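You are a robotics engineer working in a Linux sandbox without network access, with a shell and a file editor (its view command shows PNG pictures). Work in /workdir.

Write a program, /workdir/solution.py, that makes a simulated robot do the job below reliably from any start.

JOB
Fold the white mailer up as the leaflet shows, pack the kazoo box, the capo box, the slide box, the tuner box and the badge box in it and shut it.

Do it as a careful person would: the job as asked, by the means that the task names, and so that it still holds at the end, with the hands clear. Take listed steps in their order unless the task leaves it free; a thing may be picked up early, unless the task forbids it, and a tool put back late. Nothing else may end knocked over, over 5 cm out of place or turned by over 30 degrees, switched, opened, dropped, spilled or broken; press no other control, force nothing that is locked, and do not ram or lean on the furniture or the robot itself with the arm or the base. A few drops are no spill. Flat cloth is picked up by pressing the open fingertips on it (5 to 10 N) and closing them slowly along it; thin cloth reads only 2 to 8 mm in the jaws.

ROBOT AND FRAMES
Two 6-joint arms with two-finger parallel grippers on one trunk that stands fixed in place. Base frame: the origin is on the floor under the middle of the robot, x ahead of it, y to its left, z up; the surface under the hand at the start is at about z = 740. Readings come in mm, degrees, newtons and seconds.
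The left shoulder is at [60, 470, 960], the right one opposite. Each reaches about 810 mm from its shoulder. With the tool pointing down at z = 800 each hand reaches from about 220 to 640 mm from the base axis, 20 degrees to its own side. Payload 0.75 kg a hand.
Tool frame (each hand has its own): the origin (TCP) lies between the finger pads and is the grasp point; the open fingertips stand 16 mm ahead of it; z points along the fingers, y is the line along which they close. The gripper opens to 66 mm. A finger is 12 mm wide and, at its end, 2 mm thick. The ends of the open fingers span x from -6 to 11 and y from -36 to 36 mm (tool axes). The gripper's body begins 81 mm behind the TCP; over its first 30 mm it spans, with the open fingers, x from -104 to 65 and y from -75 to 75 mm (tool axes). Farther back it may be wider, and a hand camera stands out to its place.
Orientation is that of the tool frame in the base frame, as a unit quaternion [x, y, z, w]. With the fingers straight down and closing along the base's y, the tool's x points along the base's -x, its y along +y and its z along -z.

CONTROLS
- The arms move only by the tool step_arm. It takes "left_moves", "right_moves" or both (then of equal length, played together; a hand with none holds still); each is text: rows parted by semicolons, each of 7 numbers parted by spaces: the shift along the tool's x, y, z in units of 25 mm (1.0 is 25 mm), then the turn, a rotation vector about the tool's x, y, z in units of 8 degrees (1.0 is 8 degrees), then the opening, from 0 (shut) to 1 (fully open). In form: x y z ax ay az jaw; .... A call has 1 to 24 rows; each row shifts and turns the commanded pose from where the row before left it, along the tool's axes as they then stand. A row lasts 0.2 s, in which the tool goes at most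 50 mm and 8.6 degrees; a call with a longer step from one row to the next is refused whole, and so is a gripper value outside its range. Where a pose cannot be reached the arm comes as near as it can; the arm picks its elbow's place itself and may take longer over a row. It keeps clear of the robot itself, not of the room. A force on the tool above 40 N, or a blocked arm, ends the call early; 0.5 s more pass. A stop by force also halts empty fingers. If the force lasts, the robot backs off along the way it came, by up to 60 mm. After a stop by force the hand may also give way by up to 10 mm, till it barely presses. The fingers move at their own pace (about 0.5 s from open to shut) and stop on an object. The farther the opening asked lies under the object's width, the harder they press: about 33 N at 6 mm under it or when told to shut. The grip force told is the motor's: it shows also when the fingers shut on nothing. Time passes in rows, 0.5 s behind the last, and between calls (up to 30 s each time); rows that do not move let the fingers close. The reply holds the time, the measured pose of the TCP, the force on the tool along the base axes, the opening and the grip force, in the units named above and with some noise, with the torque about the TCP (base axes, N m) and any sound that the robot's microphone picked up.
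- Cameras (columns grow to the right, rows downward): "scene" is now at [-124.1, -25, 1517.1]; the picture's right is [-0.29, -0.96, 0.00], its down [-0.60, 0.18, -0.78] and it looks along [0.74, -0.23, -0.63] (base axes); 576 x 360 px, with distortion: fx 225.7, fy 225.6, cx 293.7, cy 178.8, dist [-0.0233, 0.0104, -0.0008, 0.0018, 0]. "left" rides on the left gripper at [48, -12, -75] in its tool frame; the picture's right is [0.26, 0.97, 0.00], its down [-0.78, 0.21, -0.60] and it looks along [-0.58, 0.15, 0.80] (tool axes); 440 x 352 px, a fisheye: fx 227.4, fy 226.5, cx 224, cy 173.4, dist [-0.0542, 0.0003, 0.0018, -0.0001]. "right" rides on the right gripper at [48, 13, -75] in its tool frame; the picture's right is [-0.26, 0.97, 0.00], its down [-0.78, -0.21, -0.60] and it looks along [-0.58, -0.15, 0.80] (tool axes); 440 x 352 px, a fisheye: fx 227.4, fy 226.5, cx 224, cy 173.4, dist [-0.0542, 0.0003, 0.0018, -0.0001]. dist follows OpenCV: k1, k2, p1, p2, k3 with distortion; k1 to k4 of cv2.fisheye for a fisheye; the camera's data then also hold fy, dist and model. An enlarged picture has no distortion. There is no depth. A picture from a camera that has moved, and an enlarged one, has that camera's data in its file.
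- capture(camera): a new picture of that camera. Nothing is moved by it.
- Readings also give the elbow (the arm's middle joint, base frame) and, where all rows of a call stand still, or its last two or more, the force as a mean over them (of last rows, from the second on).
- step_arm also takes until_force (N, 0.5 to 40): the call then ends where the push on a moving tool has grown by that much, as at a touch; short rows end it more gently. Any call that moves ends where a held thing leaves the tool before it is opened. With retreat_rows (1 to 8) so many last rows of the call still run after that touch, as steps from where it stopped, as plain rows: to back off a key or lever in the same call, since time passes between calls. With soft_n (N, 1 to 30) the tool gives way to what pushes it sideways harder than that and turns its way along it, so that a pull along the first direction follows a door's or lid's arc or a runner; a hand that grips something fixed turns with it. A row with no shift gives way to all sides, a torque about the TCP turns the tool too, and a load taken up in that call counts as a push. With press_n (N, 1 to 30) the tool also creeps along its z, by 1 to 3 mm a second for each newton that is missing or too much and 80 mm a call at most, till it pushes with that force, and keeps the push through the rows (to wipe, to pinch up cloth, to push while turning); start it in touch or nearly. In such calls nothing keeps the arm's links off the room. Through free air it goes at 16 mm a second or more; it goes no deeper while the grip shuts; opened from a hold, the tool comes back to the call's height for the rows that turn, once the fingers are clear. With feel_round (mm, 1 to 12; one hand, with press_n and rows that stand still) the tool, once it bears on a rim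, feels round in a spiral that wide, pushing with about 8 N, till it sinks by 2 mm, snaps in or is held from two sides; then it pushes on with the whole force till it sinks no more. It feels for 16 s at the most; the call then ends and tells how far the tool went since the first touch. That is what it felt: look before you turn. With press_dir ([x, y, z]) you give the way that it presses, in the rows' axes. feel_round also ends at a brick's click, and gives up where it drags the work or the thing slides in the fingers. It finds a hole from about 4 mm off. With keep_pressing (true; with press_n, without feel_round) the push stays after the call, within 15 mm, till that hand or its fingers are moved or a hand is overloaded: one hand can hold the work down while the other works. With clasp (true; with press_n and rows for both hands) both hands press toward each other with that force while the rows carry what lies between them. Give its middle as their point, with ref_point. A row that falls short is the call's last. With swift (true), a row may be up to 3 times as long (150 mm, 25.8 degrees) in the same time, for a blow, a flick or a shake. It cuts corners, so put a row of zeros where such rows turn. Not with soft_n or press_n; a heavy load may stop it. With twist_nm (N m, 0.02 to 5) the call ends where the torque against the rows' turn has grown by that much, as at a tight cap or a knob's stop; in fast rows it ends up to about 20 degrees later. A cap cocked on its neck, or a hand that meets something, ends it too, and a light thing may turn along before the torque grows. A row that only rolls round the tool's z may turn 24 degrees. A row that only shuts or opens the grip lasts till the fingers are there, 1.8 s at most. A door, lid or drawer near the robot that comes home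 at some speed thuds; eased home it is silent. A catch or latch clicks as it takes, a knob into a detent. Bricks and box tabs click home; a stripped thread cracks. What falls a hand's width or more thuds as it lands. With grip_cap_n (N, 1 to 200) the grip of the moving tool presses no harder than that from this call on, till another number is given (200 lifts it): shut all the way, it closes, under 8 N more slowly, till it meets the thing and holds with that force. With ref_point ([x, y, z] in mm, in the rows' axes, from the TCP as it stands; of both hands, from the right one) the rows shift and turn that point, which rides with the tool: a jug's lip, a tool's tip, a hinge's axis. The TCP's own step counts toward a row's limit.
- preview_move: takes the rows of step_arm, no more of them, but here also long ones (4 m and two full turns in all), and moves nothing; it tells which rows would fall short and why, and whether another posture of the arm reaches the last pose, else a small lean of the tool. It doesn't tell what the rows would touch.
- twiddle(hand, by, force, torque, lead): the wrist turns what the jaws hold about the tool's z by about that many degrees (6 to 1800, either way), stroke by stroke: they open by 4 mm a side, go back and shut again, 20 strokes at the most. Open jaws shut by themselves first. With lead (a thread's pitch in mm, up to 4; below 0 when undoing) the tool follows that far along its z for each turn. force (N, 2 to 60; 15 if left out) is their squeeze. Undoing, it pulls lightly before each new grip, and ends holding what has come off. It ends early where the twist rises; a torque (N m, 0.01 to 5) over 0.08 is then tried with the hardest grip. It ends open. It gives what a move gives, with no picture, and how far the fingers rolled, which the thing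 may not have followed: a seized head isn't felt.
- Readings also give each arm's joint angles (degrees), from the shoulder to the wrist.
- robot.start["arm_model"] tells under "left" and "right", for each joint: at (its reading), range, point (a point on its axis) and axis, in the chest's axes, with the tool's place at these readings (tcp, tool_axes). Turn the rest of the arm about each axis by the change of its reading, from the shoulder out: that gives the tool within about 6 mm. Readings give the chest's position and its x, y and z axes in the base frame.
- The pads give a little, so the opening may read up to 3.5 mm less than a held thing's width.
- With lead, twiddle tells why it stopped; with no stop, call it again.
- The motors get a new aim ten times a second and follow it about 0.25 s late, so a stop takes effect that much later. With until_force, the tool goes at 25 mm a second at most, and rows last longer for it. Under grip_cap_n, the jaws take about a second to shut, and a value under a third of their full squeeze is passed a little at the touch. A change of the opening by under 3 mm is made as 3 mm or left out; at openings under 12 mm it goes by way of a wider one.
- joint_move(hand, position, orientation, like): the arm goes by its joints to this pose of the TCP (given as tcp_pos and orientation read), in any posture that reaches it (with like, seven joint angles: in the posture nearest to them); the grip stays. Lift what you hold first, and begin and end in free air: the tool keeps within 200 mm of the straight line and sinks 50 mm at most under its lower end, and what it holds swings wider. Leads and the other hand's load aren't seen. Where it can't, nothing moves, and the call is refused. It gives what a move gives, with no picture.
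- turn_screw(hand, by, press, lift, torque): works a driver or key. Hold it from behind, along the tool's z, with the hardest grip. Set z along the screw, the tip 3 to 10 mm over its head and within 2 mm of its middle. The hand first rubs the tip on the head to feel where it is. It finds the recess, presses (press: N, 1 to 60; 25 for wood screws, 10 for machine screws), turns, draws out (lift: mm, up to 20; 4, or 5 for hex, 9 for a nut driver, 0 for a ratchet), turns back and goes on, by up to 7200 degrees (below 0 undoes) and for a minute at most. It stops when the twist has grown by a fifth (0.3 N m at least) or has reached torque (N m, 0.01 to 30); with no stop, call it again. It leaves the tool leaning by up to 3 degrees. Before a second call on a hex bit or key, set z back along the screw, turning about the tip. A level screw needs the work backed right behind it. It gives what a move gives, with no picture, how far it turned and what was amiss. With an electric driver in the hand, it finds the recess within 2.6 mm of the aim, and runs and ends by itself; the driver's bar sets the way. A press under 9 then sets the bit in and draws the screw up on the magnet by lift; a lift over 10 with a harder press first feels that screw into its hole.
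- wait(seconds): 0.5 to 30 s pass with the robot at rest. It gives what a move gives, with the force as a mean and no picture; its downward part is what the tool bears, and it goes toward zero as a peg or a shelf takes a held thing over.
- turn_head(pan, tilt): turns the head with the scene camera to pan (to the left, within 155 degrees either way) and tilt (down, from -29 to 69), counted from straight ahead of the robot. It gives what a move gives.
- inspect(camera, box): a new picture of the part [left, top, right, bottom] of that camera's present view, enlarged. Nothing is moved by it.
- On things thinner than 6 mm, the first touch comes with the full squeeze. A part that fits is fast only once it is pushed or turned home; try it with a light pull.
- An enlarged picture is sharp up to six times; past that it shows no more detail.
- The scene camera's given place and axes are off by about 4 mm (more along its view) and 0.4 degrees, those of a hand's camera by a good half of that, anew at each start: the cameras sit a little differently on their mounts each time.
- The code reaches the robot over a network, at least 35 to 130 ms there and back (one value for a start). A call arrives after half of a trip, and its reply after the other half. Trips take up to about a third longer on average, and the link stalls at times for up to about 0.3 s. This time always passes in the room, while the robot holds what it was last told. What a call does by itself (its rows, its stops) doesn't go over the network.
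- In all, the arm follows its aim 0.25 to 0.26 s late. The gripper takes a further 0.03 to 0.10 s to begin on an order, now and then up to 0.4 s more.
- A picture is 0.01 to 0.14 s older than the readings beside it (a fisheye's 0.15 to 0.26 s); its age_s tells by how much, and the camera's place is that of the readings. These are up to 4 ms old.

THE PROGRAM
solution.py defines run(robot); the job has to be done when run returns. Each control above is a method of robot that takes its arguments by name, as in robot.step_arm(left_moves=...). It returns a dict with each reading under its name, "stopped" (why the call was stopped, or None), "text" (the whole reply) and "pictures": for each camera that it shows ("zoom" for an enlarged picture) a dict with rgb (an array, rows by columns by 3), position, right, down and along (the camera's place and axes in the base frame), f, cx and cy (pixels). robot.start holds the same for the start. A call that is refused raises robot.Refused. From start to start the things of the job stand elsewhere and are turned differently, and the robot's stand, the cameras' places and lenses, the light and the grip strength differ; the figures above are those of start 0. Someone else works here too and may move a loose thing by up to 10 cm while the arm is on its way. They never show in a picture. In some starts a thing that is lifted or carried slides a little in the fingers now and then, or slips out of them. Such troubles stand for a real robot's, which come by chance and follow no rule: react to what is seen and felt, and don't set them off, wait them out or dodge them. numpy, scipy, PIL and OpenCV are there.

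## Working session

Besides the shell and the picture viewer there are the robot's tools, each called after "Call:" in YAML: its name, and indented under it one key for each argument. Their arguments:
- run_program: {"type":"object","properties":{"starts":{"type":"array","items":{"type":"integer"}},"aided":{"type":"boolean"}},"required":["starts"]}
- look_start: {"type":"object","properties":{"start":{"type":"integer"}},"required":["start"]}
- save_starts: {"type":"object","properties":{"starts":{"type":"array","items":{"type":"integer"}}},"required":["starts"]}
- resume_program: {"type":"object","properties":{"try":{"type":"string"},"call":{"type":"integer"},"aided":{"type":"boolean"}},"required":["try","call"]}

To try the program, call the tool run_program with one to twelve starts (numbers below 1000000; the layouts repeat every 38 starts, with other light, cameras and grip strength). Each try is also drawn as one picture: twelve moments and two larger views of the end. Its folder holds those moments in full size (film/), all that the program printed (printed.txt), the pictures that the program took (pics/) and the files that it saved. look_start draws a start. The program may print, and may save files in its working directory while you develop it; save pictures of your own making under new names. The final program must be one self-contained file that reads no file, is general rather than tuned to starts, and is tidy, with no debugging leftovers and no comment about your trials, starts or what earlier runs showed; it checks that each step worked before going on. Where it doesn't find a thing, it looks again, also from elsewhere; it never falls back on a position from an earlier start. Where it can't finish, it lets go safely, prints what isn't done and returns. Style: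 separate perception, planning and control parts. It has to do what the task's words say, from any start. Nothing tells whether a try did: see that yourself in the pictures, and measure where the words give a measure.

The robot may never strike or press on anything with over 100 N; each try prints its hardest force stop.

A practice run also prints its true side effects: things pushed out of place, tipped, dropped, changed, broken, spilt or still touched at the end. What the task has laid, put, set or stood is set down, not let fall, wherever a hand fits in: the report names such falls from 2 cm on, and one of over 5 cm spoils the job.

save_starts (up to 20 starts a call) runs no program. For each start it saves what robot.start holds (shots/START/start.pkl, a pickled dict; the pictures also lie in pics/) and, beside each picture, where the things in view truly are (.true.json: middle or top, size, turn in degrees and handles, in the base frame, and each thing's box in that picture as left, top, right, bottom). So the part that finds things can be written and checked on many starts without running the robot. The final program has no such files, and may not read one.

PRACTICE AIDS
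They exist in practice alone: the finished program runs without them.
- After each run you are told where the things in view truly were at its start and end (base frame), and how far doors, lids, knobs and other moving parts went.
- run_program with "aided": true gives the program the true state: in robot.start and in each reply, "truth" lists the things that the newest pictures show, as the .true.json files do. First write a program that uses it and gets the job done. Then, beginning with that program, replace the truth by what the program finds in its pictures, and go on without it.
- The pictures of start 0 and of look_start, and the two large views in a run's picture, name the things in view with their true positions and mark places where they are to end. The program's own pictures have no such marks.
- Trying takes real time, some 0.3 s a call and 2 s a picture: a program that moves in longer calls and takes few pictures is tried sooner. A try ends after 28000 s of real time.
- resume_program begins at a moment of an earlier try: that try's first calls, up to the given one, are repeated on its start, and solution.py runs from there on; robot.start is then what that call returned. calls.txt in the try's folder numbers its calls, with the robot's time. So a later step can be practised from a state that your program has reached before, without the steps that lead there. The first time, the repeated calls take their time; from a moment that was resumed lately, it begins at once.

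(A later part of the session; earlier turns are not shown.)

```bash
cd /workdir; cat src/g4_run.py src/g3_packing.py src/z_dev.py src/zz_exp.py
```

```text
# ======================================================================================================
# The job: what comes next, and what to do when it goes wrong
# ======================================================================================================

class Job(Packer):
    """Works through the agenda, always going by what the pictures show to be done."""
    MOST_SETBACKS, MOST_ROUNDS = 7, 160

    def __init__(self, robot):
        super().__init__(robot)
        self.planner, self.setbacks, self.moves = None, 0, 0

    def is_done(self, step):
        bend, rolled = self.mailer.bend, self.mailer.bend('front wall') > 80
        if step in ('front wall', 'latch'):
            return self.rig.clicks >= TABS or rolled and (step == 'front wall' or self.latch_presses >= 3)
        if step == 'packing':
            return len(self.packed) == len(ITEMS)
        if step == 'lid':
            return bend('lid') >= LID_SHUT and bend('flap') >= FLAP_TUCKED
        if step == 'back wall':
            return bend(step) >= BACK_WALL_CREASED or bend('lid') > LID_CREASED
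        if step in LID_PARTS and bend('back wall') > 10 or step not in LID_PARTS and rolled:
            return True
        return bend(step) >= self.wanted[step] - 9 * (step in self.finished)

    def open_steps(self):
        steps = [step for step in AGENDA if not self.is_done(step)]
        self.finished = set(AGENDA) - set(steps)
        return steps

    def take_step(self, steps):
        """Does the next step, or brings the mailer to a place where it can be done."""
        choices = [step for step in steps if STAGE.get(step, step) == STAGE.get(steps[0], steps[0])]
        self.room = self.planner.room(steps[0])
        step, move = self.planner.choose(choices, self.mailer, self.moves)
        self.moves = self.moves + 1 if move else 0
        if move:
            return self.move_mailer(move)
        attempt = step, self.mailer.place
        try:
            self.do(step)
        except Setback:
            self.planner.failures.append(attempt)
            raise
        self.setbacks = 0

    def do(self, step):
        if step in CREASES:
            self.fold(step)
        elif step.endswith('ear'):
            self.fold_ear(step)
        else:
            {'front wall': self.roll_front_wall, 'latch': self.latch, 'back wall': self.raise_back_wall,
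             'packing': self.pack_next, 'lid': self.close_lid}[step]()

    def recover(self):
        """Lets go and looks at everything anew."""
        self.let_go()
        self.expect(slack=15, vague=True)
        self.look_well()

    def carry_out(self):
        self.prepare()
        self.planner, troubled = StationPlanner(self.kinematics(), self.survey), False
        for _ in range(self.MOST_ROUNDS):
            try:
                if troubled:
                    self.recover()
                steps, troubled = self.open_steps(), False
                if not steps:
                    return
                self.take_step(steps)
            except Setback as setback:
                print(f'Setback: {setback}.')
                self.setbacks, troubled = self.setbacks + 1, True
                if self.setbacks > self.MOST_SETBACKS:
                    raise GiveUp('one attempt after the other has failed') from setback
        raise GiveUp('too many attempts')


def run(robot):
    job = Job(robot)
    try:
        job.carry_out()
        print('The mailer is folded, packed and shut.')
    except (GiveUp, Setback) as reason:
        print(f'Stopping: {reason}. Not done: {", ".join(step for step in AGENDA if step not in job.finished)}.')
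    job.let_go()
# ======================================================================================================
# The job: packing
# ======================================================================================================

class Packer(Folding):
    """Puts the boxes in the tray, one after the other."""
    PLAIN, FAINT = 0.64, 0.45       # merits of a box that is surely seen, and of one that barely is

    def __init__(self, robot):
        super().__init__(robot)
        self.packed, self.failed_grasps = [], []

    def others(self, item):
        return [box for name, box in self.boxes.items() if name != item.name]

    def box_views(self, item, hand):
        """Ever more pictures in which an item may be found: the head's first, then the hands' from above."""
        known, tray = self.boxes.get(item.name), self.mailer.pose[:3, 3]
        if hand:
            yield self.hand_view(hand)
        if known:
            yield self.view(self.zoom(known.skin(), 25))
        self.park(LEFT, RIGHT)
        board = np.array([*np.argwhere(self.survey.board).mean(0) * CELL + [MAP_X[0], MAP_Y[0]], TABLE])
        likeliest = known.pose[:3, 3] if known else board
        spots = sorted(grid((330, 560), (-480, -240, 0, 240), [TABLE]), key=lambda spot: norm(spot - likeliest))
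        for spot in [likeliest, tray, *spots]:
            yield self.view(self.zoom(spot + grid((-160, 160), (-160, 160), (0, 40)), 0))
        for spot in [likeliest, tray, *spots]:
            peek = plan_peek(self.kinematics(), self.room, spot)
            if peek:
                self.park(OTHER[peek[0]])
                self.travel(*peek, FULL_OPENING)
                yield self.hand_view(peek[0])

    def locate(self, item, hand=None):
        """Finds an item, if need be far from where it was; a hand that is over it is asked first."""
        known, best = self.boxes.get(item.name), (None, self.FAINT)
        for view in self.box_views(item, hand):
            box, merit = BoxFinder(view, item, self.mailer, self.survey.board, self.others(item)).find()
            merit += 0.15 * bool(box and known and box.distance_from(known) < 8)
            best = max(best, (box, merit), key=lambda each: each[1])
            if merit > self.PLAIN:
                break
        if not best[0]:
            raise Setback(f'the {item.name} is not to be seen')
        self.boxes[item.name] = best[0]
        return best[0]

    def pack_next(self):
        """Takes the next box to its slot, or a part of the way there."""
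        loose = [item for item in ITEMS if item.name not in self.packed]
        self.park(LEFT, RIGHT)
        for item in loose:
            self.locate(item)
        box, transfer = self.approach(self.boxes[loose[0].name])
        self.failed_grasps.append((transfer.hand, box.pose @ transfer.grasp))
        (self.carry_box if transfer.width else self.slide_box)(box, transfer)
        self.failed_grasps.clear()
        if transfer.into_tray:
            self.packed.append(box.item.name)
            self.check_tray()

    def approach(self, box):
        """Plans a transfer and brings its hand over the box, which the hand's camera then measures."""
        for _ in range(4):
            transfer = TransferPlanner(self.kinematics(), self.room, self.survey, self.mailer,
                                       box, self.others(box.item), self.failed_grasps).plan()
            self.park(OTHER[transfer.hand])
            self.failed_grasps.append((transfer.hand, box.pose @ transfer.grasp))
            self.travel(transfer.hand, transfer.over(box.pose), transfer.opening)
            self.failed_grasps.pop()
            planned, box = box, self.locate(box.item, transfer.hand)
            if box.distance_from(planned) < 7 and abs((box.pose - planned.pose)[2, 3]) < 12:
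                return box.turned_like(planned), transfer
        raise Setback(f'the {box.item.name} does not stay where it was seen')

    def slide_box(self, box, transfer):
        rig, hand, touch = self.rig, transfer.hand, box.pose @ transfer.grasp
        rig.line(hand, shift(z=14) @ touch)
        rig.settle(hand)
        rig.line(hand, touch, step=4)
        rig.bear(hand, 7)
        rig.grip(hand, 0, rows=2)
        rig.line(hand, transfer.goal @ transfer.grasp, step=5)
        rig.bear(hand, 0)
        rig.line(hand, transfer.over(transfer.goal))
        self.park(hand)
        self.boxes[box.item.name] = Box(box.item, transfer.goal, box.size)
        if self.locate(box.item).distance_from(box) < 10:
            raise Setback(f'the {box.item.name} did not slide')

    def carry_box(self, box, transfer):
        self.pick_up(box, transfer)
        try:
            self.deliver(box, transfer)
        except Setback:
            self.put_back(box, transfer)
            raise

    def check_held(self, box, transfer):
        if abs(self.rig.opening(transfer.hand) + 1 - transfer.width) > 8:
            raise Setback(f'the {box.item.name} is not held')

    def pick_up(self, box, transfer):
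        rig, hand, grasp = self.rig, transfer.hand, box.pose @ transfer.grasp
        if norm((rig.goal(hand) - transfer.over(box.pose))[:3, 3]) > 20:
            self.travel(hand, transfer.over(box.pose), transfer.opening)
        rig.line(hand, shift(z=30) @ grasp)
        rig.settle(hand)
        rig.line(hand, grasp, step=6)
        if (rig.pose(hand) - grasp)[2, 3] > 6:
            raise Setback(f'the fingers did not get down beside the {box.item.name}')
        rig.grip(hand, 0, 18, rows=6)
        self.check_held(box, transfer)

    def deliver(self, box, transfer):
        rig, hand, tray = self.rig, transfer.hand, self.mailer.pose
        rig.line(hand, shift(z=CARRY_HEIGHT) @ rig.goal(hand))
        self.check_held(box, transfer)
        self.travel(hand, transfer.over(transfer.goal), load=25)
        self.check_held(box, transfer)
        goal = transfer.goal
        if transfer.into_tray:
            self.look()
            goal = self.mailer.pose @ inverse(tray) @ goal
            if norm((goal - transfer.goal)[:3, 3]) > 20:
                raise Setback('the mailer has been moved')
        self.set_down(box, transfer, goal)

    def set_down(self, box, transfer, goal):
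        rig, hand, pose = self.rig, transfer.hand, goal @ transfer.grasp
        rig.line(hand, transfer.over(goal), shift(z=22) @ pose)
        rig.settle(hand)
        rig.line(hand, shift(z=-1) @ pose, step=4)
        self.check_held(box, transfer)
        rig.grip(hand, transfer.width + 12)
        rig.line(hand, shift(z=CARRY_HEIGHT + 10) @ pose)
        self.boxes[box.item.name] = Box(box.item, goal, box.size)

    def put_back(self, box, transfer):
        """Returns a box that is still held to where it was taken from."""
        rig, hand = self.rig, transfer.hand
        if rig.opening(hand) > 10:
            rig.line(hand, shift(z=max(TABLE + CARRY_HEIGHT + 20 - rig.goal(hand)[2, 3], 0)) @ rig.goal(hand))
            self.travel(hand, transfer.over(box.pose), load=25)
            self.set_down(box, transfer, box.pose)

    def check_tray(self):
        """Looks whether the last box, or when the tray is full every box, lies in its slot."""
        self.park(LEFT, RIGHT)
        self.expect(slack=4)
        self.look()
        for item in ITEMS:
            if item.name in self.packed[-1:] or len(self.packed) == len(ITEMS):
                box = self.locate(item)
                if min(box.distance_from(Box(item, slot, box.size)) for slot in slot_poses(item, self.mailer)) > 14:
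                    self.packed.remove(item.name)
                    raise Setback(f'the {item.name} does not lie in its slot')
import pickle, os, time, copy, traceback
np.set_printoptions(suppress=True, linewidth=200, precision=1)
DEV = {'cal': '', 'finds': [], 'n': 0, 'truth': {}, 'when': {}, 'log': [], 'offset': None, 'verbose': 1, 'use_truth': False, 'stop': None}
_call = Rig.call
def _counted(self, name, **k):
    DEV['n'] += 1
    r = _call(self, name, **k)
    for p in (r.get('pictures') or {}).values(): p['call'] = DEV['n']
    for t in r.get('truth') or []:
        DEV['truth'][t['name']] = t; DEV['when'][t['name']] = DEV['n']
    if r.get('stopped') and 'left the tool' not in r['stopped'] or 'out of reach' in r.get('text', ''):
        say('STOP call', DEV['n'], (r.get('stopped') or [l for l in r['text'].split('\n') if 'out of reach' in l][0])[:110])
    if r.get('heard'): note('heard', DEV['n'], r['heard'])
    return r
Rig.call = _counted
def note(*a):
    with open('notes.txt', 'a') as f: print(*a, file=f)
def say(*a):
    print(*a); note(*a)

def picklable():
    import sys, types
    m = types.ModuleType('<run_path>'); m.__dict__.update(globals()); sys.modules['<run_path>'] = m

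def truth_name(n):
    n = n.replace('near', 'right').replace('far', 'left')
    return 'white mailer ' + {'right wall': 'right side', 'left wall': 'left side', 'flap': 'lid flap'}.get(n, n.replace('wing', 'lid wing'))
HINGES = [n for n in PANELS if n != 'base']
CEN = {n: np.r_[(np.min(PANELS[n].outline, 0) + np.max(PANELS[n].outline, 0)) / 2, 1.5] for n in HINGES}
def true_mailer(w, since):
    T = DEV['truth']; fresh = lambda n: DEV['when'].get(n, -1) > since
    for n in HINGES:
        if not fresh(truth_name(n)) and (n in w.doubt.former or truth_name(n) not in T):
            w.zoom([apply(w.mailer.pose @ folded(n, w.mailer.angles), CEN[n])], 0)
    A = {n: T.get(truth_name(n), {}).get('now', 0.) for n in HINGES}; m = T['white mailer']; place = np.array([*m['centre'][:2], m['yaw'] % 360])
    ns = [n for n in HINGES if fresh(truth_name(n)) and n not in ('inner wall',)]
    if len(ns) > 2 and not m['tilt']:
        P = np.array([apply(folded(n, A), CEN[n])[:2] for n in ns] + [[0, 0]]); Q = np.array([T[truth_name(n)]['centre'][:2] for n in ns] + [place[:2]])
        p, q = P - P.mean(0), Q - Q.mean(0); y = atand((p[:, 0] * q[:, 1] - p[:, 1] * q[:, 0]).sum(), (p * q).sum())
        place[2] += np.clip(wrap(y - place[2]), -.5, .5)
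    return Mailer(place, A), m['tilt'], [n for n in HINGES if not fresh(truth_name(n))]
SHORT = {n: ''.join(k[0] for k in n.split()) + ('g' if 'wing' in n else '') for n in HINGES}; SHORT['front wall'] = 'FW'; SHORT['flap'] = 'fl'
def brief(m, old=None):
    return '(%.0f,%.0f,%.1f) ' % tuple(m.place) + ' '.join('%s=%.0f' % (SHORT[n], a) for n, a in m.angles.items() if abs(a - (old.angles[n] if old else 0)) > 1.5)
_look = Workshop.look; _shots = Workshop.mailer_shots
def _logged_shots(w, *a, **k):
    s = _shots(w, *a, **k); DEV['shots'] = s; return s
Workshop.mailer_shots = _logged_shots
def arms_now(w): return {h: (a.kinematics, w.rig.joints(h), w.rig.opening(h)) for h, a in w.rig.arms.items()}
def dev_look(w):
    since = DEV['n']; e = dict(expected=copy.deepcopy(w.mailer), doubt=copy.deepcopy(w.doubt), corr=w.correction, arms=arms_now(w), white=w.white, latched=w.rig.clicks >= TABS)
    doubt, lost, flag = w.doubt, None, False
    try: flag = _look(w)
    except Setback as s: lost = s
    e['seen'] = copy.deepcopy(w.mailer); after = w.doubt
    e['calls'] = [s.picture['call'] for s in DEV['shots']]; old = DEV.get('last'); msg = 'LOST ' if lost else '' if flag else 'unclear '
    if DEV['n'] - since > 2: msg += 'x%d ' % (DEV['n'] - since)
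    if DEV['truth']:
        w.doubt = doubt; m, tilt, stale = true_mailer(w, since); w.doubt = after
        if DEV['offset'] is None: DEV['offset'] = lying(DEV['first']) @ inverse(lying(m.place)) if norm((DEV['first'] - m.place)[:2]) < 15 else np.eye(4)
        m.place = place_of(DEV['offset'] @ m.pose); e.update(truth=m, tilt=tilt, stale=stale, items={i.name: DEV['truth'].get(i.name) for i in ITEMS})
        d = {SHORT[n]: round(w.mailer.bend(n) - m.bend(n)) for n in HINGES if abs(w.mailer.bend(n) - m.bend(n)) > (9 if 'ear' in n else 4) and n not in stale and n != 'inner wall' and not (n == 'wall top' and 'inner wall' in stale)}
        dp = w.mailer.place - m.place
        if d or norm(dp[:2]) > 2.5 or abs(dp[2]) > 1: msg += 'ERR %s %s' % (dp, d)
        if DEV['use_truth']: w.mailer = copy.deepcopy(m)
        msg += ' tilt %d' % tilt if tilt else ''
    note('  look', e['calls'][0], brief(e.get('truth', w.mailer), old), msg); DEV['last'] = copy.deepcopy(e.get('truth', w.mailer))
    with open('looks.pkl', 'ab') as f: pickle.dump(e, f)
    if lost: raise lost
    return flag
Workshop.look = dev_look
_hand = Workshop.look_from_hand
def dev_hand(w, name, former):
    e = dict(name=name, former=former, expected=copy.deepcopy(w.mailer), arm=copy.deepcopy(w.rig.arms[RIGHT]), reply={k: v for k, v in w.rig.reply.items() if k not in ('pictures', 'truth')}, call=DEV['n'] + 1)
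    _hand(w, name, former); e['truth'] = DEV['last']
    note('  hand', e['call'], name, '%.0f -> %.0f' % (e['expected'].angles[name], w.mailer.angles[name]), 'true %.0f' % DEV['last'].angles[name] if DEV['truth'] else '')
    with open('hands.pkl', 'ab') as f: pickle.dump(e, f)
Workshop.look_from_hand = dev_hand
_locate = Packer.locate; _find = BoxFinder.find
def dev_find(f):
    r = _find(f); DEV['finds'].append(dict(call=f.shot.picture['call'], pose=f.shot.pose, merit=r[1], box=r[0])); return r
BoxFinder.find = dev_find
def dev_locate(w, item, hand=None):
    e = dict(item=item.name, expected=copy.deepcopy(w.boxes.get(item.name)), mailer=copy.deepcopy(w.mailer), corr=w.correction, since=DEV['n'], boxes=copy.deepcopy(w.boxes), arms=arms_now(w), hand=hand, white=w.white, whites={h: a.camera_white for h, a in w.rig.arms.items()})
    msg, lost, DEV['finds'] = '', None, []
    try: e['seen'] = copy.deepcopy(_locate(w, item, hand))
    except Setback as s: lost = s
    e['until'] = DEV['n']; e['finds'] = DEV['finds']; t = DEV['truth'].get(item.name)
    if t:
        lo, hi = t['foot_top_z']; size = np.array(item.size, float)
        if abs(hi - lo - size[1]) < abs(hi - lo - size[2]) - 1 and t['tilt'] > 45: size = size[[0, 2, 1]]
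        b = Box(item, (DEV['offset'] if DEV['offset'] is not None else np.eye(4)) @ lying([*t['centre'][:2], t['yaw']], lo), size); e['truth'] = b
        if 'seen' in e: msg = 'err %.1f %s' % (b.distance_from(e['seen']), (e['seen'].pose - b.pose)[:3, 3]) + ' stale' * (DEV['when'][item.name] <= e['since'])
        msg += ' tilt %d' % t['tilt'] if t['tilt'] else ''
    b = w.boxes.get(item.name); note('  box', e['since'] + 1, item.name, hand or '', 'LOST' if lost else np.r_[place_of(b.pose), b.pose[2, 3]].round(), ' '.join('%.2f' % f['merit'] for f in e['finds']), msg)
    with open('boxes.pkl', 'ab') as f: pickle.dump(e, f)
    if lost: raise lost
    return b
Packer.locate = dev_locate
_pick = Packer.pick_up
def dev_pick(w, box, t):
    note('  pick', box.item.name, t.hand, 'lean %.0f' % np.degrees(np.arccos(-t.grasp[2, 2])), 'to', place_of(t.goal), 'tray' if t.into_tray else 'relay'); _pick(w, box, t)
Packer.pick_up = dev_pick
_slide = Packer.slide_box
def dev_slide(w, box, t):
    note('  pick', box.item.name, t.hand, 'lean S%.0f' % np.degrees(np.arccos(-t.grasp[2, 2])), 'to', place_of(t.goal), 'slide'); _slide(w, box, t)
Packer.slide_box = dev_slide
_around = Workshop.look_around
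def dev_around(w):
    _around(w); DEV['first'] = w.mailer.place.copy()
Workshop.look_around = dev_around

def logged(cls, name):
    f = getattr(cls, name)
    def g(w, *a, **k):
        n = DEV['n']; r = f(w, *a, **k); return r
    def h(w, *a, **k):
        note(name, *[x for x in a if isinstance(x, str)], *[x.place for x in a if isinstance(x, Move)], '@%d' % DEV['n'], 't=%.0f' % w.rig.reply['t']); return f(w, *a, **k)
    setattr(cls, name, h)
for _n in ('move_mailer', 'fold', 'fold_ear', 'roll_front_wall', 'tuck_in', 'latch', 'raise_back_wall', 'pack_next', 'lift_lid', 'close_lid', 'tuck_flap', 'press_lid', 'reopen_lid', 'let_go'): logged(Job, _n)
_touch = Rig.touch_down
def dev_touch(rig, h, f, at):
    n = DEV['n']; r = _touch(rig, h, f, at); note('  touch rise %.1f push %.0f reads %.0f in %d' % (*r, rig.reply[h + '_contact_force'][2], DEV['n'] - n)); return r
Rig.touch_down = dev_touch
_level = Folding.level
def dev_level(w, *a):
    r = _level(w, *a); note('  level', r); return r
Folding.level = dev_level
_cal = Workshop.calibrate
def dev_cal(w, h):
    c = _cal(w, h); note('calibrated', h, c, w.rig.arms[h].kinematics.offsets, '@%d' % DEV['n'], DEV['cal'], w.rig.arms[h].camera_white); return c
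_sound = ArmCalibration.is_sound
def dev_sound(c):
    DEV['cal'] = '%d views %.2f px' % (len(c.views), np.median(np.abs(c.residuals(c.x))) if c.views else 0); return _sound(c)
ArmCalibration.is_sound = dev_sound
Workshop.calibrate = dev_cal

_take = Job.take_step
def dev_take(w, steps):
    state = {k: v for k, v in w.__dict__.items() if k not in ('rig', 'room', 'planner', 'survey', 'scene')}
    if not os.path.exists('fixed.pkl'): pickle.dump((w.survey, w.scene), open('fixed.pkl', 'wb'))
    with open('ck.pkl', 'ab') as f: pickle.dump((DEV['n'], state, w.rig.arms, w.rig.clicks, {k: DEV.get(k) for k in ('truth', 'when', 'offset', 'first')}), f)
    if DEV['stop'] and steps[0] == DEV['stop']: raise GiveUp('dev stop')
    try: _take(w, steps)
    except Setback as e: note('SETBACK', e); raise
Job.take_step = dev_take
def unpickle_all(path):
    out = []
    with open(path, 'rb') as f:
        while f.peek(1): out.append(pickle.load(f))
    return out
def resumed(*pairs):
    def prepare(w):
        when = lambda folder, call: [float(l.split()[1]) for l in open(f'/workdir/runs/{folder}/calls.txt') if l.split()[0] == str(call)][0]
        folder, call = min(zip(pairs[::2], pairs[1::2]), key=lambda p: abs(when(*p) - w.rig.reply['t'])); note('resumed', folder, call)
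        n, state, arms, clicks, dev = [c for c in unpickle_all(f'/workdir/runs/{folder}/ck.pkl') if c[0] == call][-1]
        w.__dict__.update(state); w.rig.arms = arms; w.rig.clicks = clicks; DEV.update(dev); DEV['n'] = n
        w.survey, w.scene = pickle.load(open(f'/workdir/runs/{folder}/fixed.pkl', 'rb'))
    Job.prepare = prepare
_run = run
def run(robot):
    picklable(); t = time.process_time()
    try: _run(robot)
    except Exception: say(traceback.format_exc()[-900:])
    note('end', DEV['n'], 'cpu %.0f' % (time.process_time() - t))
def trace(method, hinge, rows=24, truth=()):
    """log the right hand's state after every step_arm inside a method"""
    f = getattr(Job, method)
    def g(w, *a, **k):
        call = Rig.call; Rig.ROWS_PER_CALL = rows
        def c(rig, name, **kw):
            r = call(rig, name, **kw)
            if name == 'step_arm':
                F = w.mailer.pose @ hinge_frame(hinge or a[0]); P = inverse(F) @ rig.pose(RIGHT); d = rig.opening(RIGHT)
                t = sorted([apply(P, fingertip(s, d))[[0, 2]] for s in (1, -1)], key=lambda p: -p[0]); x = ''
                if truth and t[0][1] < 45:
                    call(rig, 'capture', camera='right'); T = DEV['truth']; x = ' '.join('%.0f' % T[truth_name(n)]['now'] for n in truth) + ' tilt %.0f' % T['white mailer']['tilt']
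                if t[0][1] < 45: note('    %d lean %.1f in %s out %s d %.1f g %.0f F %s %s' % (DEV['n'], atand(-P[0, 2], -P[2, 2]), t[0], t[1], d, r['right_finger_force'], np.round(F[:3, :3].T @ r['right_contact_force']), x))
            return r
        Rig.call = c
        try: return f(w, *a, **k)
        finally: Rig.call = call; Rig.ROWS_PER_CALL = 24
    setattr(Job, method, g)
def only(rounds):
    Job.MOST_ROUNDS = rounds
def film(method, names, skip=0, rows=24):
    """a scene zoom and the true angles after every longer step_arm inside a method"""
    f = getattr(Job, method)
    def g(w, *a, **k):
        call = Rig.call; n = [0]; Rig.ROWS_PER_CALL = rows
        def c(rig, name, **kw):
            r = call(rig, name, **kw)
            if name == 'step_arm' and max(str(v).count(';') for v in kw.values()) > 0:
                n[0] += 1
                if n[0] > skip:
                    Rig.call = call; w.zoom(apply(w.mailer.pose, grid((-130, 130), (-150, 200), (0, 200))), 0); Rig.call = c; T = DEV['truth']; m = T['white mailer']
                    I = inverse(w.mailer.pose)
                    note('   ', DEV['n'], 'at', np.round(m['centre'][:2]), 'yaw %.0f tilt %.0f' % (m['yaw'] % 360, m['tilt']), ' '.join('%s=%.0f' % (SHORT[n], T[truth_name(n)]['now']) for n in names if DEV['when'].get(truth_name(n)) == DEV['n']),
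                         *['%s %s F%s' % (h[0], np.round(apply(I @ rig.pose(h), TIP)), np.round(I[:3, :3] @ r[h + '_contact_force'])) for h in SIDE])
            return r
        Rig.call = c
        try: return f(w, *a, **k)
        finally: Rig.call = call; Rig.ROWS_PER_CALL = 24
    setattr(Job, method, g)
def spoil_closing():
    f = Job.tuck_flap; n = [0]
    def g(w, push, tuck):
        n[0] += 1
        if n[0] == 1: raise Setback('dev')
        if n[0] > 2: return f(w, push, tuck)
        w.rig.line(LEFT, tuck.point(-150, 50), tuck.point(-150, 112)); w.rig.line(RIGHT, push.astride(72), push.astride(86), step=2.5); w.rig.line(LEFT, tuck.point(-105, 112))
    Job.tuck_flap = g
def watch(method, hinge, names, at=(0, -90, 30), rows=24, hands=(RIGHT,), top=62):
    """after every step_arm inside a method: a close scene zoom, true angles, fingertips in the true hinge frame"""
    f = getattr(Job, method)
    def g(w, *a, **k):
        call = Rig.call; Rig.ROWS_PER_CALL = rows
        def c(rig, name, **kw):
            r = call(rig, name, **kw)
            if name == 'step_arm' and any(h + '_moves' in kw for h in hands) and min(rig.pose(h)[2, 3] for h in hands) < TABLE + 130:
                Rig.call = call; w.zoom([apply(w.mailer.pose, at)], 0); Rig.call = c; T = DEV['truth']; m = T['white mailer']
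                F = DEV['offset'] @ lying([*m['centre'][:2], m['yaw']]) @ hinge_frame(hinge); s = ''
                for h in hands:
                    P = inverse(F) @ rig.pose(h); d = rig.opening(h); t = sorted([apply(P, fingertip(s, d)) for s in (1, -1)], key=lambda p: -p[0])
                    s += ' in %.0f,%.0f out %.0f,%.0f l%.0f d%.0f g%.0f F%.0f,%.0f' % (*t[0][[0, 2]], *t[1][[0, 2]], atand(-P[0, 2], -P[2, 2]), d, r[h + '_finger_force'], *(F[:3, :3].T @ r[h + '_contact_force'])[[0, 2]])
                if t[0][2] < top: note('   ', DEV['n'], ' '.join('%.0f' % T[truth_name(n)]['now'] for n in names), 't%.0f' % m['tilt'], s)
            return r
        Rig.call = c
        try: return f(w, *a, **k)
        finally: Rig.call = call; Rig.ROWS_PER_CALL = 24
    setattr(Job, method, g)
FRONT = ['front wall', 'wall top', 'inner wall']
def watch_turn():
    f = Rig.play
    def g(rig, paths, *a, **k):
        f(rig, paths, *a, **k); w = DEV.get('job')
        if w and LEFT in paths and apply(rig.pose(LEFT), TIP)[2] < TABLE + 90:
            w.zoom([apply(w.mailer.pose, (0, -90, 30))], 0); T = DEV['truth']; m = T['white mailer']; F = DEV['offset'] @ lying([*m['centre'][:2], m['yaw']]) @ hinge_frame('front wall')
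            note('    L', DEV['n'], ' '.join('%.0f' % T[truth_name(n)]['now'] for n in FRONT + ['near wall', 'far wall']), 't%.0f' % m['tilt'], apply(inverse(F) @ rig.pose(LEFT), TIP)[[0, 2]].round(), (F[:3, :3].T @ rig.reply['left_contact_force'])[[0, 2]].round())
    Rig.play = g; r = Job.roll_front_wall
    def h(w):
        DEV['job'] = w
        try: r(w)
        finally: DEV['job'] = None
    Job.roll_front_wall = h
```

```bash
cd /workdir; cat src/b_arms.py src/c_mailer.py; cat src/e1_room.py
```

```text
# ======================================================================================================
# Models: the arms
# ======================================================================================================

SIDE, OTHER = {LEFT: -1, RIGHT: 1}, {LEFT: RIGHT, RIGHT: LEFT}
SHOULDER = {hand: np.array([60.0, -470 * side, 960]) for hand, side in SIDE.items()}
UPPER_ARM, FOREARM, HAND = np.array([60.0, 0, 300]), 300.0, 200.0
JOINT_LOW = np.array([-175, -104, 2, -175, -105, -175.0])
JOINT_HIGH = np.array([175, 70, 178, 175, 126, 175.0])
FULL_OPENING, FULL_SQUEEZE = 66.0, 200
TIP = np.array([2.5, 0, 16])                      # between the fingertips, tool frame
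TRUNK_FRONT = 184.0                               # the hands stay ahead of this

# Corners of the gripper's body, and spheres (x, y, z, radius) that cover it.
HAND_CORNERS = np.vstack([grid((-19, 21), (-75, 75), (-72, -97)), grid([-104], (-22, 22), (-95, -118)),
                          grid([65], (-22, 22), (-72, -88)), grid((-35, 35), (-35, 35), (-130, -200))])
HAND_SPHERES = np.vstack([grid([1], (-54, -27, 0, 27, 54), [-84], [23]), grid([0], [0], (-130, -165, -200), [36]),
                          [[46, 0, -80, 24], [-78, 0, -105, 28], [-45, 0, -100, 22]]])
FOREARM_SPHERES = np.linspace(0.2, 1, 5)          # shares of the way from wrist to elbow

# The soft joints: give under gravity (deg per N m), under a push (N m per deg), and their dead band (deg).
SAG = np.array([0, 0.175, 0.1, 0.5, 0.3, 0])
STIFFNESS = np.array([2.9, 4.4, 5.0, 1.0, 2.3, 0.45])
DEAD_BAND = np.array([0.155, 0.55, 0.45, 0.18, 0.28, 0.19])
DEAD_BAND_PER_LOAD = np.array([0, 0.42, 0, 0, 0, 0])


def links(hand, q):
    """Elbow, wrist and the orientations of the six links."""
    signs = (SIDE[hand], 1, 1, SIDE[hand], 1, SIDE[hand])
    turns = [spin(axis, sign * q[..., i]) for i, (axis, sign) in enumerate(zip((2, 1, 1, 2, 1, 2), signs))]
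    R = list(itertools.accumulate(turns, np.matmul))
    elbow = SHOULDER[hand] + R[1] @ UPPER_ARM
    return elbow, elbow + R[2][..., 2] * FOREARM, R


def tool_pose(hand, q):
    _, wrist, R = links(hand, q)
    return frame(R[5], wrist + R[5][..., 2] * HAND)


def joint_angles(hand, T):
    """Inverse kinematics with the elbow up and the wrist bent forward; NaN where out of reach."""
    w = T[..., :3, 3] - T[..., :3, 2] * HAND - SHOULDER[hand]
    upper, crook = norm(UPPER_ARM), atand(UPPER_ARM[0], UPPER_ARM[2])
    with np.errstate(invalid='ignore'):
        bend = np.degrees(np.arccos((norm(w) ** 2 - upper ** 2 - FOREARM ** 2) / (2 * upper * FOREARM)))
    pan = atand(w[..., 1], w[..., 0])
    lift = atand(norm(w[..., :2]), w[..., 2]) - atand(FOREARM * sind(bend), upper + FOREARM * cosd(bend))
    M = np.swapaxes(spin(2, pan) @ spin(1, lift + bend), -1, -2) @ T[..., :3, :3]
    side = SIDE[hand]
    return np.stack([side * pan, lift - crook, bend + crook, side * atand(M[..., 1, 2], M[..., 0, 2]),
                     atand(norm(M[..., :2, 2]), M[..., 2, 2]), side * atand(M[..., 2, 1], -M[..., 2, 0])], -1)


def joint_axes(hand, q):
    """A point on each joint's axis, and its direction."""
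    elbow, wrist, R = links(hand, q)
    side, shoulder = SIDE[hand], SHOULDER[hand]
    return (np.array([shoulder, shoulder, elbow, wrist, wrist, wrist]),
            np.array([side * Z, R[0][:, 1], R[0][:, 1], side * R[2][:, 2], R[3][:, 1], side * R[5][:, 2]]))


def joint_torques(hand, q, point, force):
    """Torques (N m) about the six axes of a force that acts at a point."""
    origins, axes = joint_axes(hand, q)
    return (np.cross(point - origins, force) * axes).sum(1) / 1000


def compliance(hand, q, part):
    """By how many millimetres a part of the hand gives upward for each newton."""
    torques = joint_torques(hand, q, apply(tool_pose(hand, q), part), Z)
    return 1000 * np.radians(torques @ (torques / STIFFNESS))


def gravity_torques(hand, q):
    elbow, wrist, R = links(hand, q)
    masses = ((2, 0.79, SHOULDER[hand] + R[1] @ [20, 0, 205]), (3, 0.74, elbow + 0.6 * (wrist - elbow)),
              (6, 0.95, wrist + R[5][:, 2] * 90))
    return sum(joint_torques(hand, q, centre, -9.81 * mass * Z) * (np.arange(6) < borne_by)
               for borne_by, mass, centre in masses)


def finger_spheres(opening):
    return np.array([[2.5, side * (opening / 2 + out), z, radius] for side in (-1, 1)
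                     for out, z, radius in ((1, 10, 6), (3, -10, 10), (7, -35, 15), (10, -60, 19))])


def arm_spheres(hand, q, opening):
    """Centres and radii of spheres that cover fingers, gripper and forearm."""
    elbow, wrist, _ = links(hand, q)
    spheres = np.vstack([finger_spheres(opening), HAND_SPHERES])
    forearm = wrist[..., None, :] + (elbow - wrist)[..., None, :] * FOREARM_SPHERES[:, None]
    centres = np.concatenate([apply(tool_pose(hand, q), spheres[:, :3]), forearm], -2)
    return centres, np.r_[spheres[:, 3], [40] * len(FOREARM_SPHERES)]


def pointing(point, along, closing, part=TIP):
    """The tool pose that puts a part of the hand at a point, with given finger and closing directions."""
    along = unit(along)
    closing = unit(closing - along * np.dot(closing, along))
    R = np.stack([np.cross(closing, along), closing, along], 1)
    return frame(R, point - R @ part)


def fingertip(side, opening):
    return TIP + Y * side * (opening / 2 + 0.5)


@dataclass
class Kinematics:
    """One arm's map between joint readings and where its tool really is."""
    hand: str
    offsets: np.ndarray = field(default_factory=lambda: np.zeros(6))
    displacement: np.ndarray = field(default_factory=lambda: np.zeros(3))

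    def pose(self, q):
        return shift(*self.displacement) @ tool_pose(self.hand, q + self.offsets)

    def joints(self, T):
        return joint_angles(self.hand, shift(*-self.displacement) @ T) - self.offsets

    def spheres(self, q, opening):
        centres, radii = arm_spheres(self.hand, q + self.offsets, opening)
        return centres + self.displacement, radii

    def silhouette(self, q, opening):
        """Generous spheres round all that may hide things from the head: the arm and its half of the trunk."""
        centres, radii = self.spheres(q, opening)
        shoulder = SHOULDER[self.hand]
        trunk, upper_arm = np.linspace(shoulder * [1, 0, 1], shoulder, 10), np.linspace(shoulder, links(self.hand, q)[0], 8)
        return np.vstack([centres, trunk, upper_arm]), np.r_[radii + 16, [95] * 10, [75] * 8]


def read_pose(reply, hand):
    return frame(Rotation.from_quat(reply[hand + '_orientation']).as_matrix(), reply[hand + '_tcp_pos'])


def read_joints(reply, hand):
    """The joint readings, sharpened with the finer digits of the pose reading."""
    q = np.delete(np.array(reply[hand + '_joint angles'], float), 2)
    read, model = read_pose(reply, hand), tool_pose(hand, q)
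    origins, axes = joint_axes(hand, q)
    rates = np.vstack([np.radians(np.cross(axes, model[:3, 3] - origins).T) / 0.25, axes.T / 0.06, np.eye(6) / 0.05])
    gaps = np.r_[(read - model)[:3, 3] / 0.25, turn_vector(read @ inverse(model)) / 0.06, np.zeros(6)]
    return q + np.linalg.lstsq(rates, gaps, rcond=None)[0]
# ======================================================================================================
# Models: the mailer and the things to pack
# ======================================================================================================
# The mailer's frame lies under the middle of its base; y runs from the front wall to the lid, and the
# "near" side wall is at +x. Panels are described where they lie in the flat blank.

CARD = 3.0
SIDE_X, EAR_Y, WING_X = 106.5, 88.2, 102.3
FRONT_Y, TOP_Y, INNER_Y, BACK_Y, LID_Y, FLAP_Y = -91.7, -144.7, -151.5, 91.6, 144.6, 317.6
SIDE_LENGTH, WING_LENGTH, FLAP_LENGTH, ROLL_LENGTH = 52.3, 44.1, 46.0, 58.0
SIDES = {'near': 1, 'far': -1}
TABS = 2


@dataclass
class Panel:
    parent: str
    hinge: tuple            # a point on the hinge
    outward: tuple          # from the parent into this panel
    outline: list


def mirrored(half):
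    return half + [(-x, y) for x, y in half[::-1]]


def make_panels():
    panels = {
        'base': Panel('', (0, 0), (0, 0), mirrored([(SIDE_X, FRONT_Y), (SIDE_X, BACK_Y)])),
        'front wall': Panel('base', (0, FRONT_Y), (0, -1), mirrored([(SIDE_X, FRONT_Y), (SIDE_X, TOP_Y)])),
        'wall top': Panel('front wall', (0, TOP_Y), (0, -1), mirrored([(102.8, TOP_Y), (102.8, INNER_Y)])),
        'inner wall': Panel('wall top', (0, INNER_Y), (0, -1), mirrored(
            [(102.6, INNER_Y), (99.7, -202.5), (76.2, -202.5), (73.3, -205.5), (43, -205.5), (40.3, -202.5)])),
        'back wall': Panel('base', (0, BACK_Y), (0, 1), mirrored([(106, BACK_Y), (106, LID_Y)])),
        'lid': Panel('back wall', (0, LID_Y), (0, 1), mirrored([(WING_X, LID_Y), (WING_X, FLAP_Y)])),
        'flap': Panel('lid', (0, FLAP_Y), (0, 1), mirrored([(96.6, FLAP_Y), (85, FLAP_Y + FLAP_LENGTH)]))}
    wall = [(SIDE_X, -EAR_Y), (SIDE_X + SIDE_LENGTH, -EAR_Y), (SIDE_X + SIDE_LENGTH, EAR_Y), (SIDE_X, EAR_Y)]
    ear = [(109.7, EAR_Y), (156.8, EAR_Y), (156.8, 128), (146.5, 147.8), (109.7, 147.8)]
    wing = [(WING_X, 151.5), (110, 153.5), (118, 159), (128, 169), (138, 184), (146.4, 201), (146.4, 294.5), (WING_X, 312.5)]
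    for side, s in SIDES.items():
        panels[f'{side} wall'] = Panel('base', (s * SIDE_X, 0), (s, 0), [(s * x, y) for x, y in wall])
        panels[f'{side} wing'] = Panel('lid', (s * WING_X, 245), (s, 0), [(s * x, y) for x, y in wing])
        for end, e in (('front', -1), ('back', 1)):
            panels[f'{side} {end} ear'] = Panel(f'{side} wall', (s * 133, e * EAR_Y), (0, e),
                                                [(s * x, e * y) for x, y in ear])
    return panels


PANELS = make_panels()
BLANK_OUTLINE = mirrored([
    (40.3, -202.5), (43, -205.5), (73.3, -205.5), (76.2, -202.5), (99.7, -202.5), (102.8, -146), (107, -146),
    (109.7, -147.8), (146.5, -147.8), (156.8, -128), (156.8, -88.7), (158.8, -88.7), (158.8, 88.7), (156.8, 88.7),
    (156.8, 128), (146.5, 147.8), (109.7, 147.8), (106, 145.5), (102.5, 145.5), (102.5, 151.5), (110, 153.5),
    (118, 159), (128, 169), (138, 184), (146, 201), (146, 294.5), (102.5, 312), (102.5, 318.5), (96.3, 319.5),
    (85, 363.5)])


def rim_samples(outline, step, shortest=12):
    """Points along the longer edges of a polygon in the plane z = 0, and the outward normals there."""
    corners = np.array(outline, float)
    sense = np.sign(cv2.contourArea(corners.astype(np.float32), oriented=True))
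    points, normals = [], []
    for a, b in zip(corners, np.roll(corners, -1, 0)):
        length, along = norm(b - a), unit(b - a)
        if length >= shortest:
            for s in span(3, length - 3, step):
                points.append([*(a + along * s), 0])
                normals.append([sense * along[1], -sense * along[0], 0])
    return np.array(points).reshape(-1, 3), np.array(normals).reshape(-1, 3)


def folded(name, angles):
    """Takes a panel's flat coordinates to the mailer's frame, with the hinges at the given angles."""
    panel = PANELS[name]
    if not panel.parent:
        return np.eye(4)
    (ox, oy), pivot, angle = panel.outward, np.array([*panel.hinge, CARD / 2]), angles.get(name, 0.0)
    R = spin(0, oy * angle) if oy else spin(1, -ox * angle)
    return folded(panel.parent, angles) @ frame(R, pivot - R @ pivot)


def lineage(name):
    """A panel and the panels that carry it."""
    return [name] + lineage(PANELS[name].parent) if name else []


def hinge_frame(name):
    """A frame under a hinge of the flat blank: x points inward, y along the hinge and z up."""
    inward = -np.array([*PANELS[name].outward, 0.0])
    return frame(np.stack([inward, np.cross(Z, inward), Z], 1), [*PANELS[name].hinge, 0])


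def face_samples(outline, step=14):
    corners = np.array(outline, np.float32)
    inside = [p for p in grid(*[span(low, high, step) for low, high in zip(corners.min(0), corners.max(0))])
              if cv2.pointPolygonTest(corners, tuple(p), True) > -1]
    return np.c_[np.vstack([corners, inside]), np.full(len(corners) + len(inside), CARD / 2)]


FACE_SAMPLES = {name: face_samples(panel.outline) for name, panel in PANELS.items()}


def shell(angles, rims_only=False):
    """Points all over the card, or along the panels' rims alone, in the mailer's frame."""
    return np.vstack([apply(folded(name, angles), rim_samples(panel.outline, 45, 6)[0] if rims_only
                            else FACE_SAMPLES[name]) for name, panel in PANELS.items()])


@dataclass
class Mailer:
    place: np.ndarray       # x, y, yaw
    angles: dict = field(default_factory=lambda: {name: 0.0 for name in PANELS if name != 'base'})

    @property
    def pose(self):
        return lying(self.place)

    def bend(self, name):
        """A hinge's angle, with the share that pictures may have put down to its neighbour."""
        if name == 'lid':
            return self.angles[name] + max(self.angles['back wall'] - 90, 0)
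        return self.angles[name] + (self.angles['inner wall'] if name == 'wall top' else 0)


def rest_angle(overbend):
    """The angle to which a hinge springs back."""
    return 0.56 * (overbend - 14)


@dataclass
class Item:
    name: str
    size: tuple
    tint: tuple
    slot: tuple             # where it goes in the mailer, its long side along y


ITEMS = [Item('kazoo box', (100, 28, 22), ((0.55, 0.45), (0.85, 1.3)), (-68, 5)),
         Item('capo box', (80, 40, 20), ((-0.36, 0.27), (-0.42, 0), (-1.2, 0.05)), (-4, 32)),
         Item('slide box', (66, 26, 24), ((0.22, -0.3), (0.36, -0.7)), (62, 38)),
         Item('tuner box', (46, 40, 22), ((0.82, 0.06), (1.4, 0.35)), (62, -32)),
         Item('badge box', (42, 42, 18), ((0.36, -0.05), (0.58, 0.03)), (-4, -38))]


@dataclass
class Box:
    """An item as it lies: the pose of the middle of its underside, and its length, width and height."""
    item: Item
    pose: np.ndarray
    size: np.ndarray

    def skin(self):
        return apply(self.pose, grid(*[span(-s / 2, s / 2, 7) for s in self.size[:2]], span(0, self.size[2], 12)))

    def distance_from(self, other):
        """How far its corners lie from those of another."""
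        mine, theirs = (apply(box.pose, grid((-0.5, 0.5), (-0.5, 0.5), [0]) * box.size)[:, :2] for box in (self, other))
        return norm(mine[:, None] - theirs).min(1).max()

    def turned_like(self, other):
        """The same box, described by whichever of its equal poses is nearest to another's."""
        poses = self.pose @ frame(spin(2, np.arange(0, 360, 90)))
        return Box(self.item, poses[norm(turn_vector(inverse(other.pose) @ poses)).argmin()], other.size)


BOARD_HEIGHT = 9.0
LEAFLET_FACE = np.array([(-210, -96, 0), (210, -96, 0), (210, 45, 265), (-210, 45, 265.0)])
# ======================================================================================================
# Planning: room to move
# ======================================================================================================

LOADED_BOARD, CLOTH_HEIGHT = 35.0, 55.0
PARKED = {hand: pointing(np.array([285, -540 * side, 1045.0]), -Z, Y) for hand, side in SIDE.items()}


class Room:
    """Distances to what must not be touched: the robot's trunk, the leaflet and the things on the table."""

    def __init__(self, survey=None, load=LOADED_BOARD):
        x, y = np.meshgrid(MAP_X, MAP_Y, indexing='ij')
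        heights, self.table = np.zeros(x.shape), np.ones(x.shape, bool)
        if survey:
            self.table = survey.table
            heights[survey.clutter] = CLOTH_HEIGHT
            heights[survey.board] = BOARD_HEIGHT
            heights[ndimage.binary_erosion(survey.board, iterations=3)] = load
            across, back, _ = apply(inverse(lying(survey.leaflet)), np.dstack([x, y, x * 0])).transpose(2, 0, 1)
            (_, foot, _), _, (half, ridge, top), _ = LEAFLET_FACE
            easel = (np.abs(across) < half + 5) & (back > foot - 5) & (back < -foot)
            heights[easel] = np.interp(back, [foot - 10, ridge], [0, top])[easel]
        levels = np.arange(0, 400, CELL)
        taken = (levels < heights[..., None]) | ((x < TRUNK_FRONT)[..., None] & (levels > 25))
        self.distances, self.insets = self.depths(~taken), self.depths(self.table)

    @staticmethod
    def depths(mask):
        return ((ndimage.distance_transform_edt(mask) - ndimage.distance_transform_edt(~mask)) * CELL).astype(np.float32)

    @staticmethod
    def look_up(values, points):
        cells = (np.nan_to_num(points) - [MAP_X[0], MAP_Y[0], TABLE]) / CELL + 0.5
        return values[tuple(np.clip(cells[..., i], 0, n - 1).astype(np.int32) for i, n in enumerate(values.shape))]

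    def clearance(self, points):
        return self.look_up(self.distances, points) - CELL / 2

    def inset(self, points):
        """How far points lie within the table's edge."""
        return self.look_up(self.insets, points) - CELL / 2


def joint_path(arm, poses):
    """Joint readings along a path of poses, without jumps of the wrist."""
    return np.unwrap(arm.joints(poses), period=360, axis=-2)


def joint_leeway(q):
    """How far a posture is from the joints' ends, from a stretched elbow and from a straight wrist."""
    ends = np.minimum(q - JOINT_LOW, JOINT_HIGH - 3 - q).min(-1)
    return np.nan_to_num(np.minimum(ends, np.minimum((q[..., 2] - 27) * 0.7, q[..., 4] - 12)), nan=-50)


def ease(arm, room, paths):
    """The least leeway along paths (..., n, 4, 4), in degrees of the joints and half millimetres of room."""
    spheres = np.vstack([HAND_SPHERES, [[*TIP - 5 * Z, 5], [0, 0, -35, 22]]])
    free = (room.clearance(apply(paths, spheres[:, :3])) - spheres[:, 3]).min(-1) / 2
    q = joint_path(arm, paths)
    flips = (np.abs(np.diff(q[..., 3], axis=-1)) > 100).any(-1)
    return np.minimum(joint_leeway(q), free).min(-1) - 30 * flips


def plan_travel(arm, room, start, goal, opening, obstacles, load=0):
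    """A joint path between two postures that keeps off the table, the room and the obstacle points."""
    tree = cKDTree(obstacles)

    def clearances(path):
        centres, radii = arm.spheres(path, opening)
        radii[0] += load
        fixed = np.minimum(room.clearance(centres), centres[..., 2] - TABLE) - radii
        return np.minimum(fixed[:, :-len(FOREARM_SPHERES)].min(1), (tree.query(centres)[0] - radii).min(1))

    def through(postures):
        return np.vstack([start] + [np.linspace(a, b, int(np.abs(b - a).max() / 2.5) + 2)[1:]
                                    for a, b in zip([start] + postures, postures)])

    def raised(q, height):
        pose = arm.pose(q)
        inward = unit((SHOULDER[arm.hand] + 150 * X - pose[:3, 3]) * [1, 1, 0])
        options = arm.joints(np.array([shift(*(height * Z + pull * inward)) @ pose for pull in (0, 30, 60, 100)]))
        return list(options[joint_leeway(options) > 0][:1])

    routes = [[]] + [raised(start, up) + raised(goal, down) for up, down in
                     ((0, 50), (50, 0), (50, 50), (110, 110), (0, 170), (170, 0), (170, 170), (240, 240))]
    routes += [raised(start, up) + [arm.joints(PARKED[arm.hand])] + raised(goal, up) for up in (0, 80, 170)]
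    best = (-np.inf, None)
    for route in routes:
        path = through(route + [goal])
        free = clearances(path)
        steps = np.arange(len(path))
        wanted = np.minimum(np.minimum(free[0] + 2 * steps, free[-1] + 2 * steps[::-1]) - 4, 22)
        spare = (free - wanted).min()
        if spare >= 0:
            return path[::-2][::-1]
        if spare > best[0]:
            best = spare, path
    if best[0] < -15:
        raise Setback(f'no free way for the {arm.hand} hand')
    return best[1]


def plan_calibration(arm, room, blank, mount, count):
    """Postures, as unlike each other as may be, from which the hand camera sees much of the blank."""
    rng = np.random.default_rng(0)
    n = 6000
    tilt = spin(2, rng.uniform(-180, 180, n))
    R = tilt @ spin(0, rng.uniform(0, 55, n)) @ np.swapaxes(tilt, 1, 2) @ spin(2, rng.uniform(-180, 180, n)) @ spin(1, 180)
    tips = apply(blank, rng.uniform((-200, -450, 55), (200, 300, 150), (n, 3)))
    poses = frame(R, tips - R @ TIP)
    rim = apply(inverse(poses @ mount), apply(blank, BLANK_RIM[::3]))
    seen = (np.abs(rim[..., 0]) < 1.1 * rim[..., 2]) & (rim[..., 1] > -0.8 * rim[..., 2]) & (rim[..., 1] < 0.3 * rim[..., 2])
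    worth = (seen * np.minimum(300 / norm(rim), 1)).mean(1)
    usable = (ease(arm, room, poses[:, None]) > 14) & (apply(poses, HAND_CORNERS)[..., 2].min(1) > TABLE + 50)
    order = np.argsort(-worth * usable)[:max(min(np.sum(usable & (worth > 0.3)), 500), min(usable.sum(), 60))]
    postures = arm.joints(poses[order])
    scaled = postures / (postures.std(0) + 1e-6)
    chosen = [0]
    while len(chosen) < count:
        chosen.append(int(norm(scaled[:, None] - scaled[chosen]).min(1).argmax()))
    tour = [chosen.pop(0)]
    while chosen:
        tour.append(chosen.pop(int(np.abs(postures[chosen] - postures[tour[-1]]).max(1).argmin())))
    return postures[tour]
```

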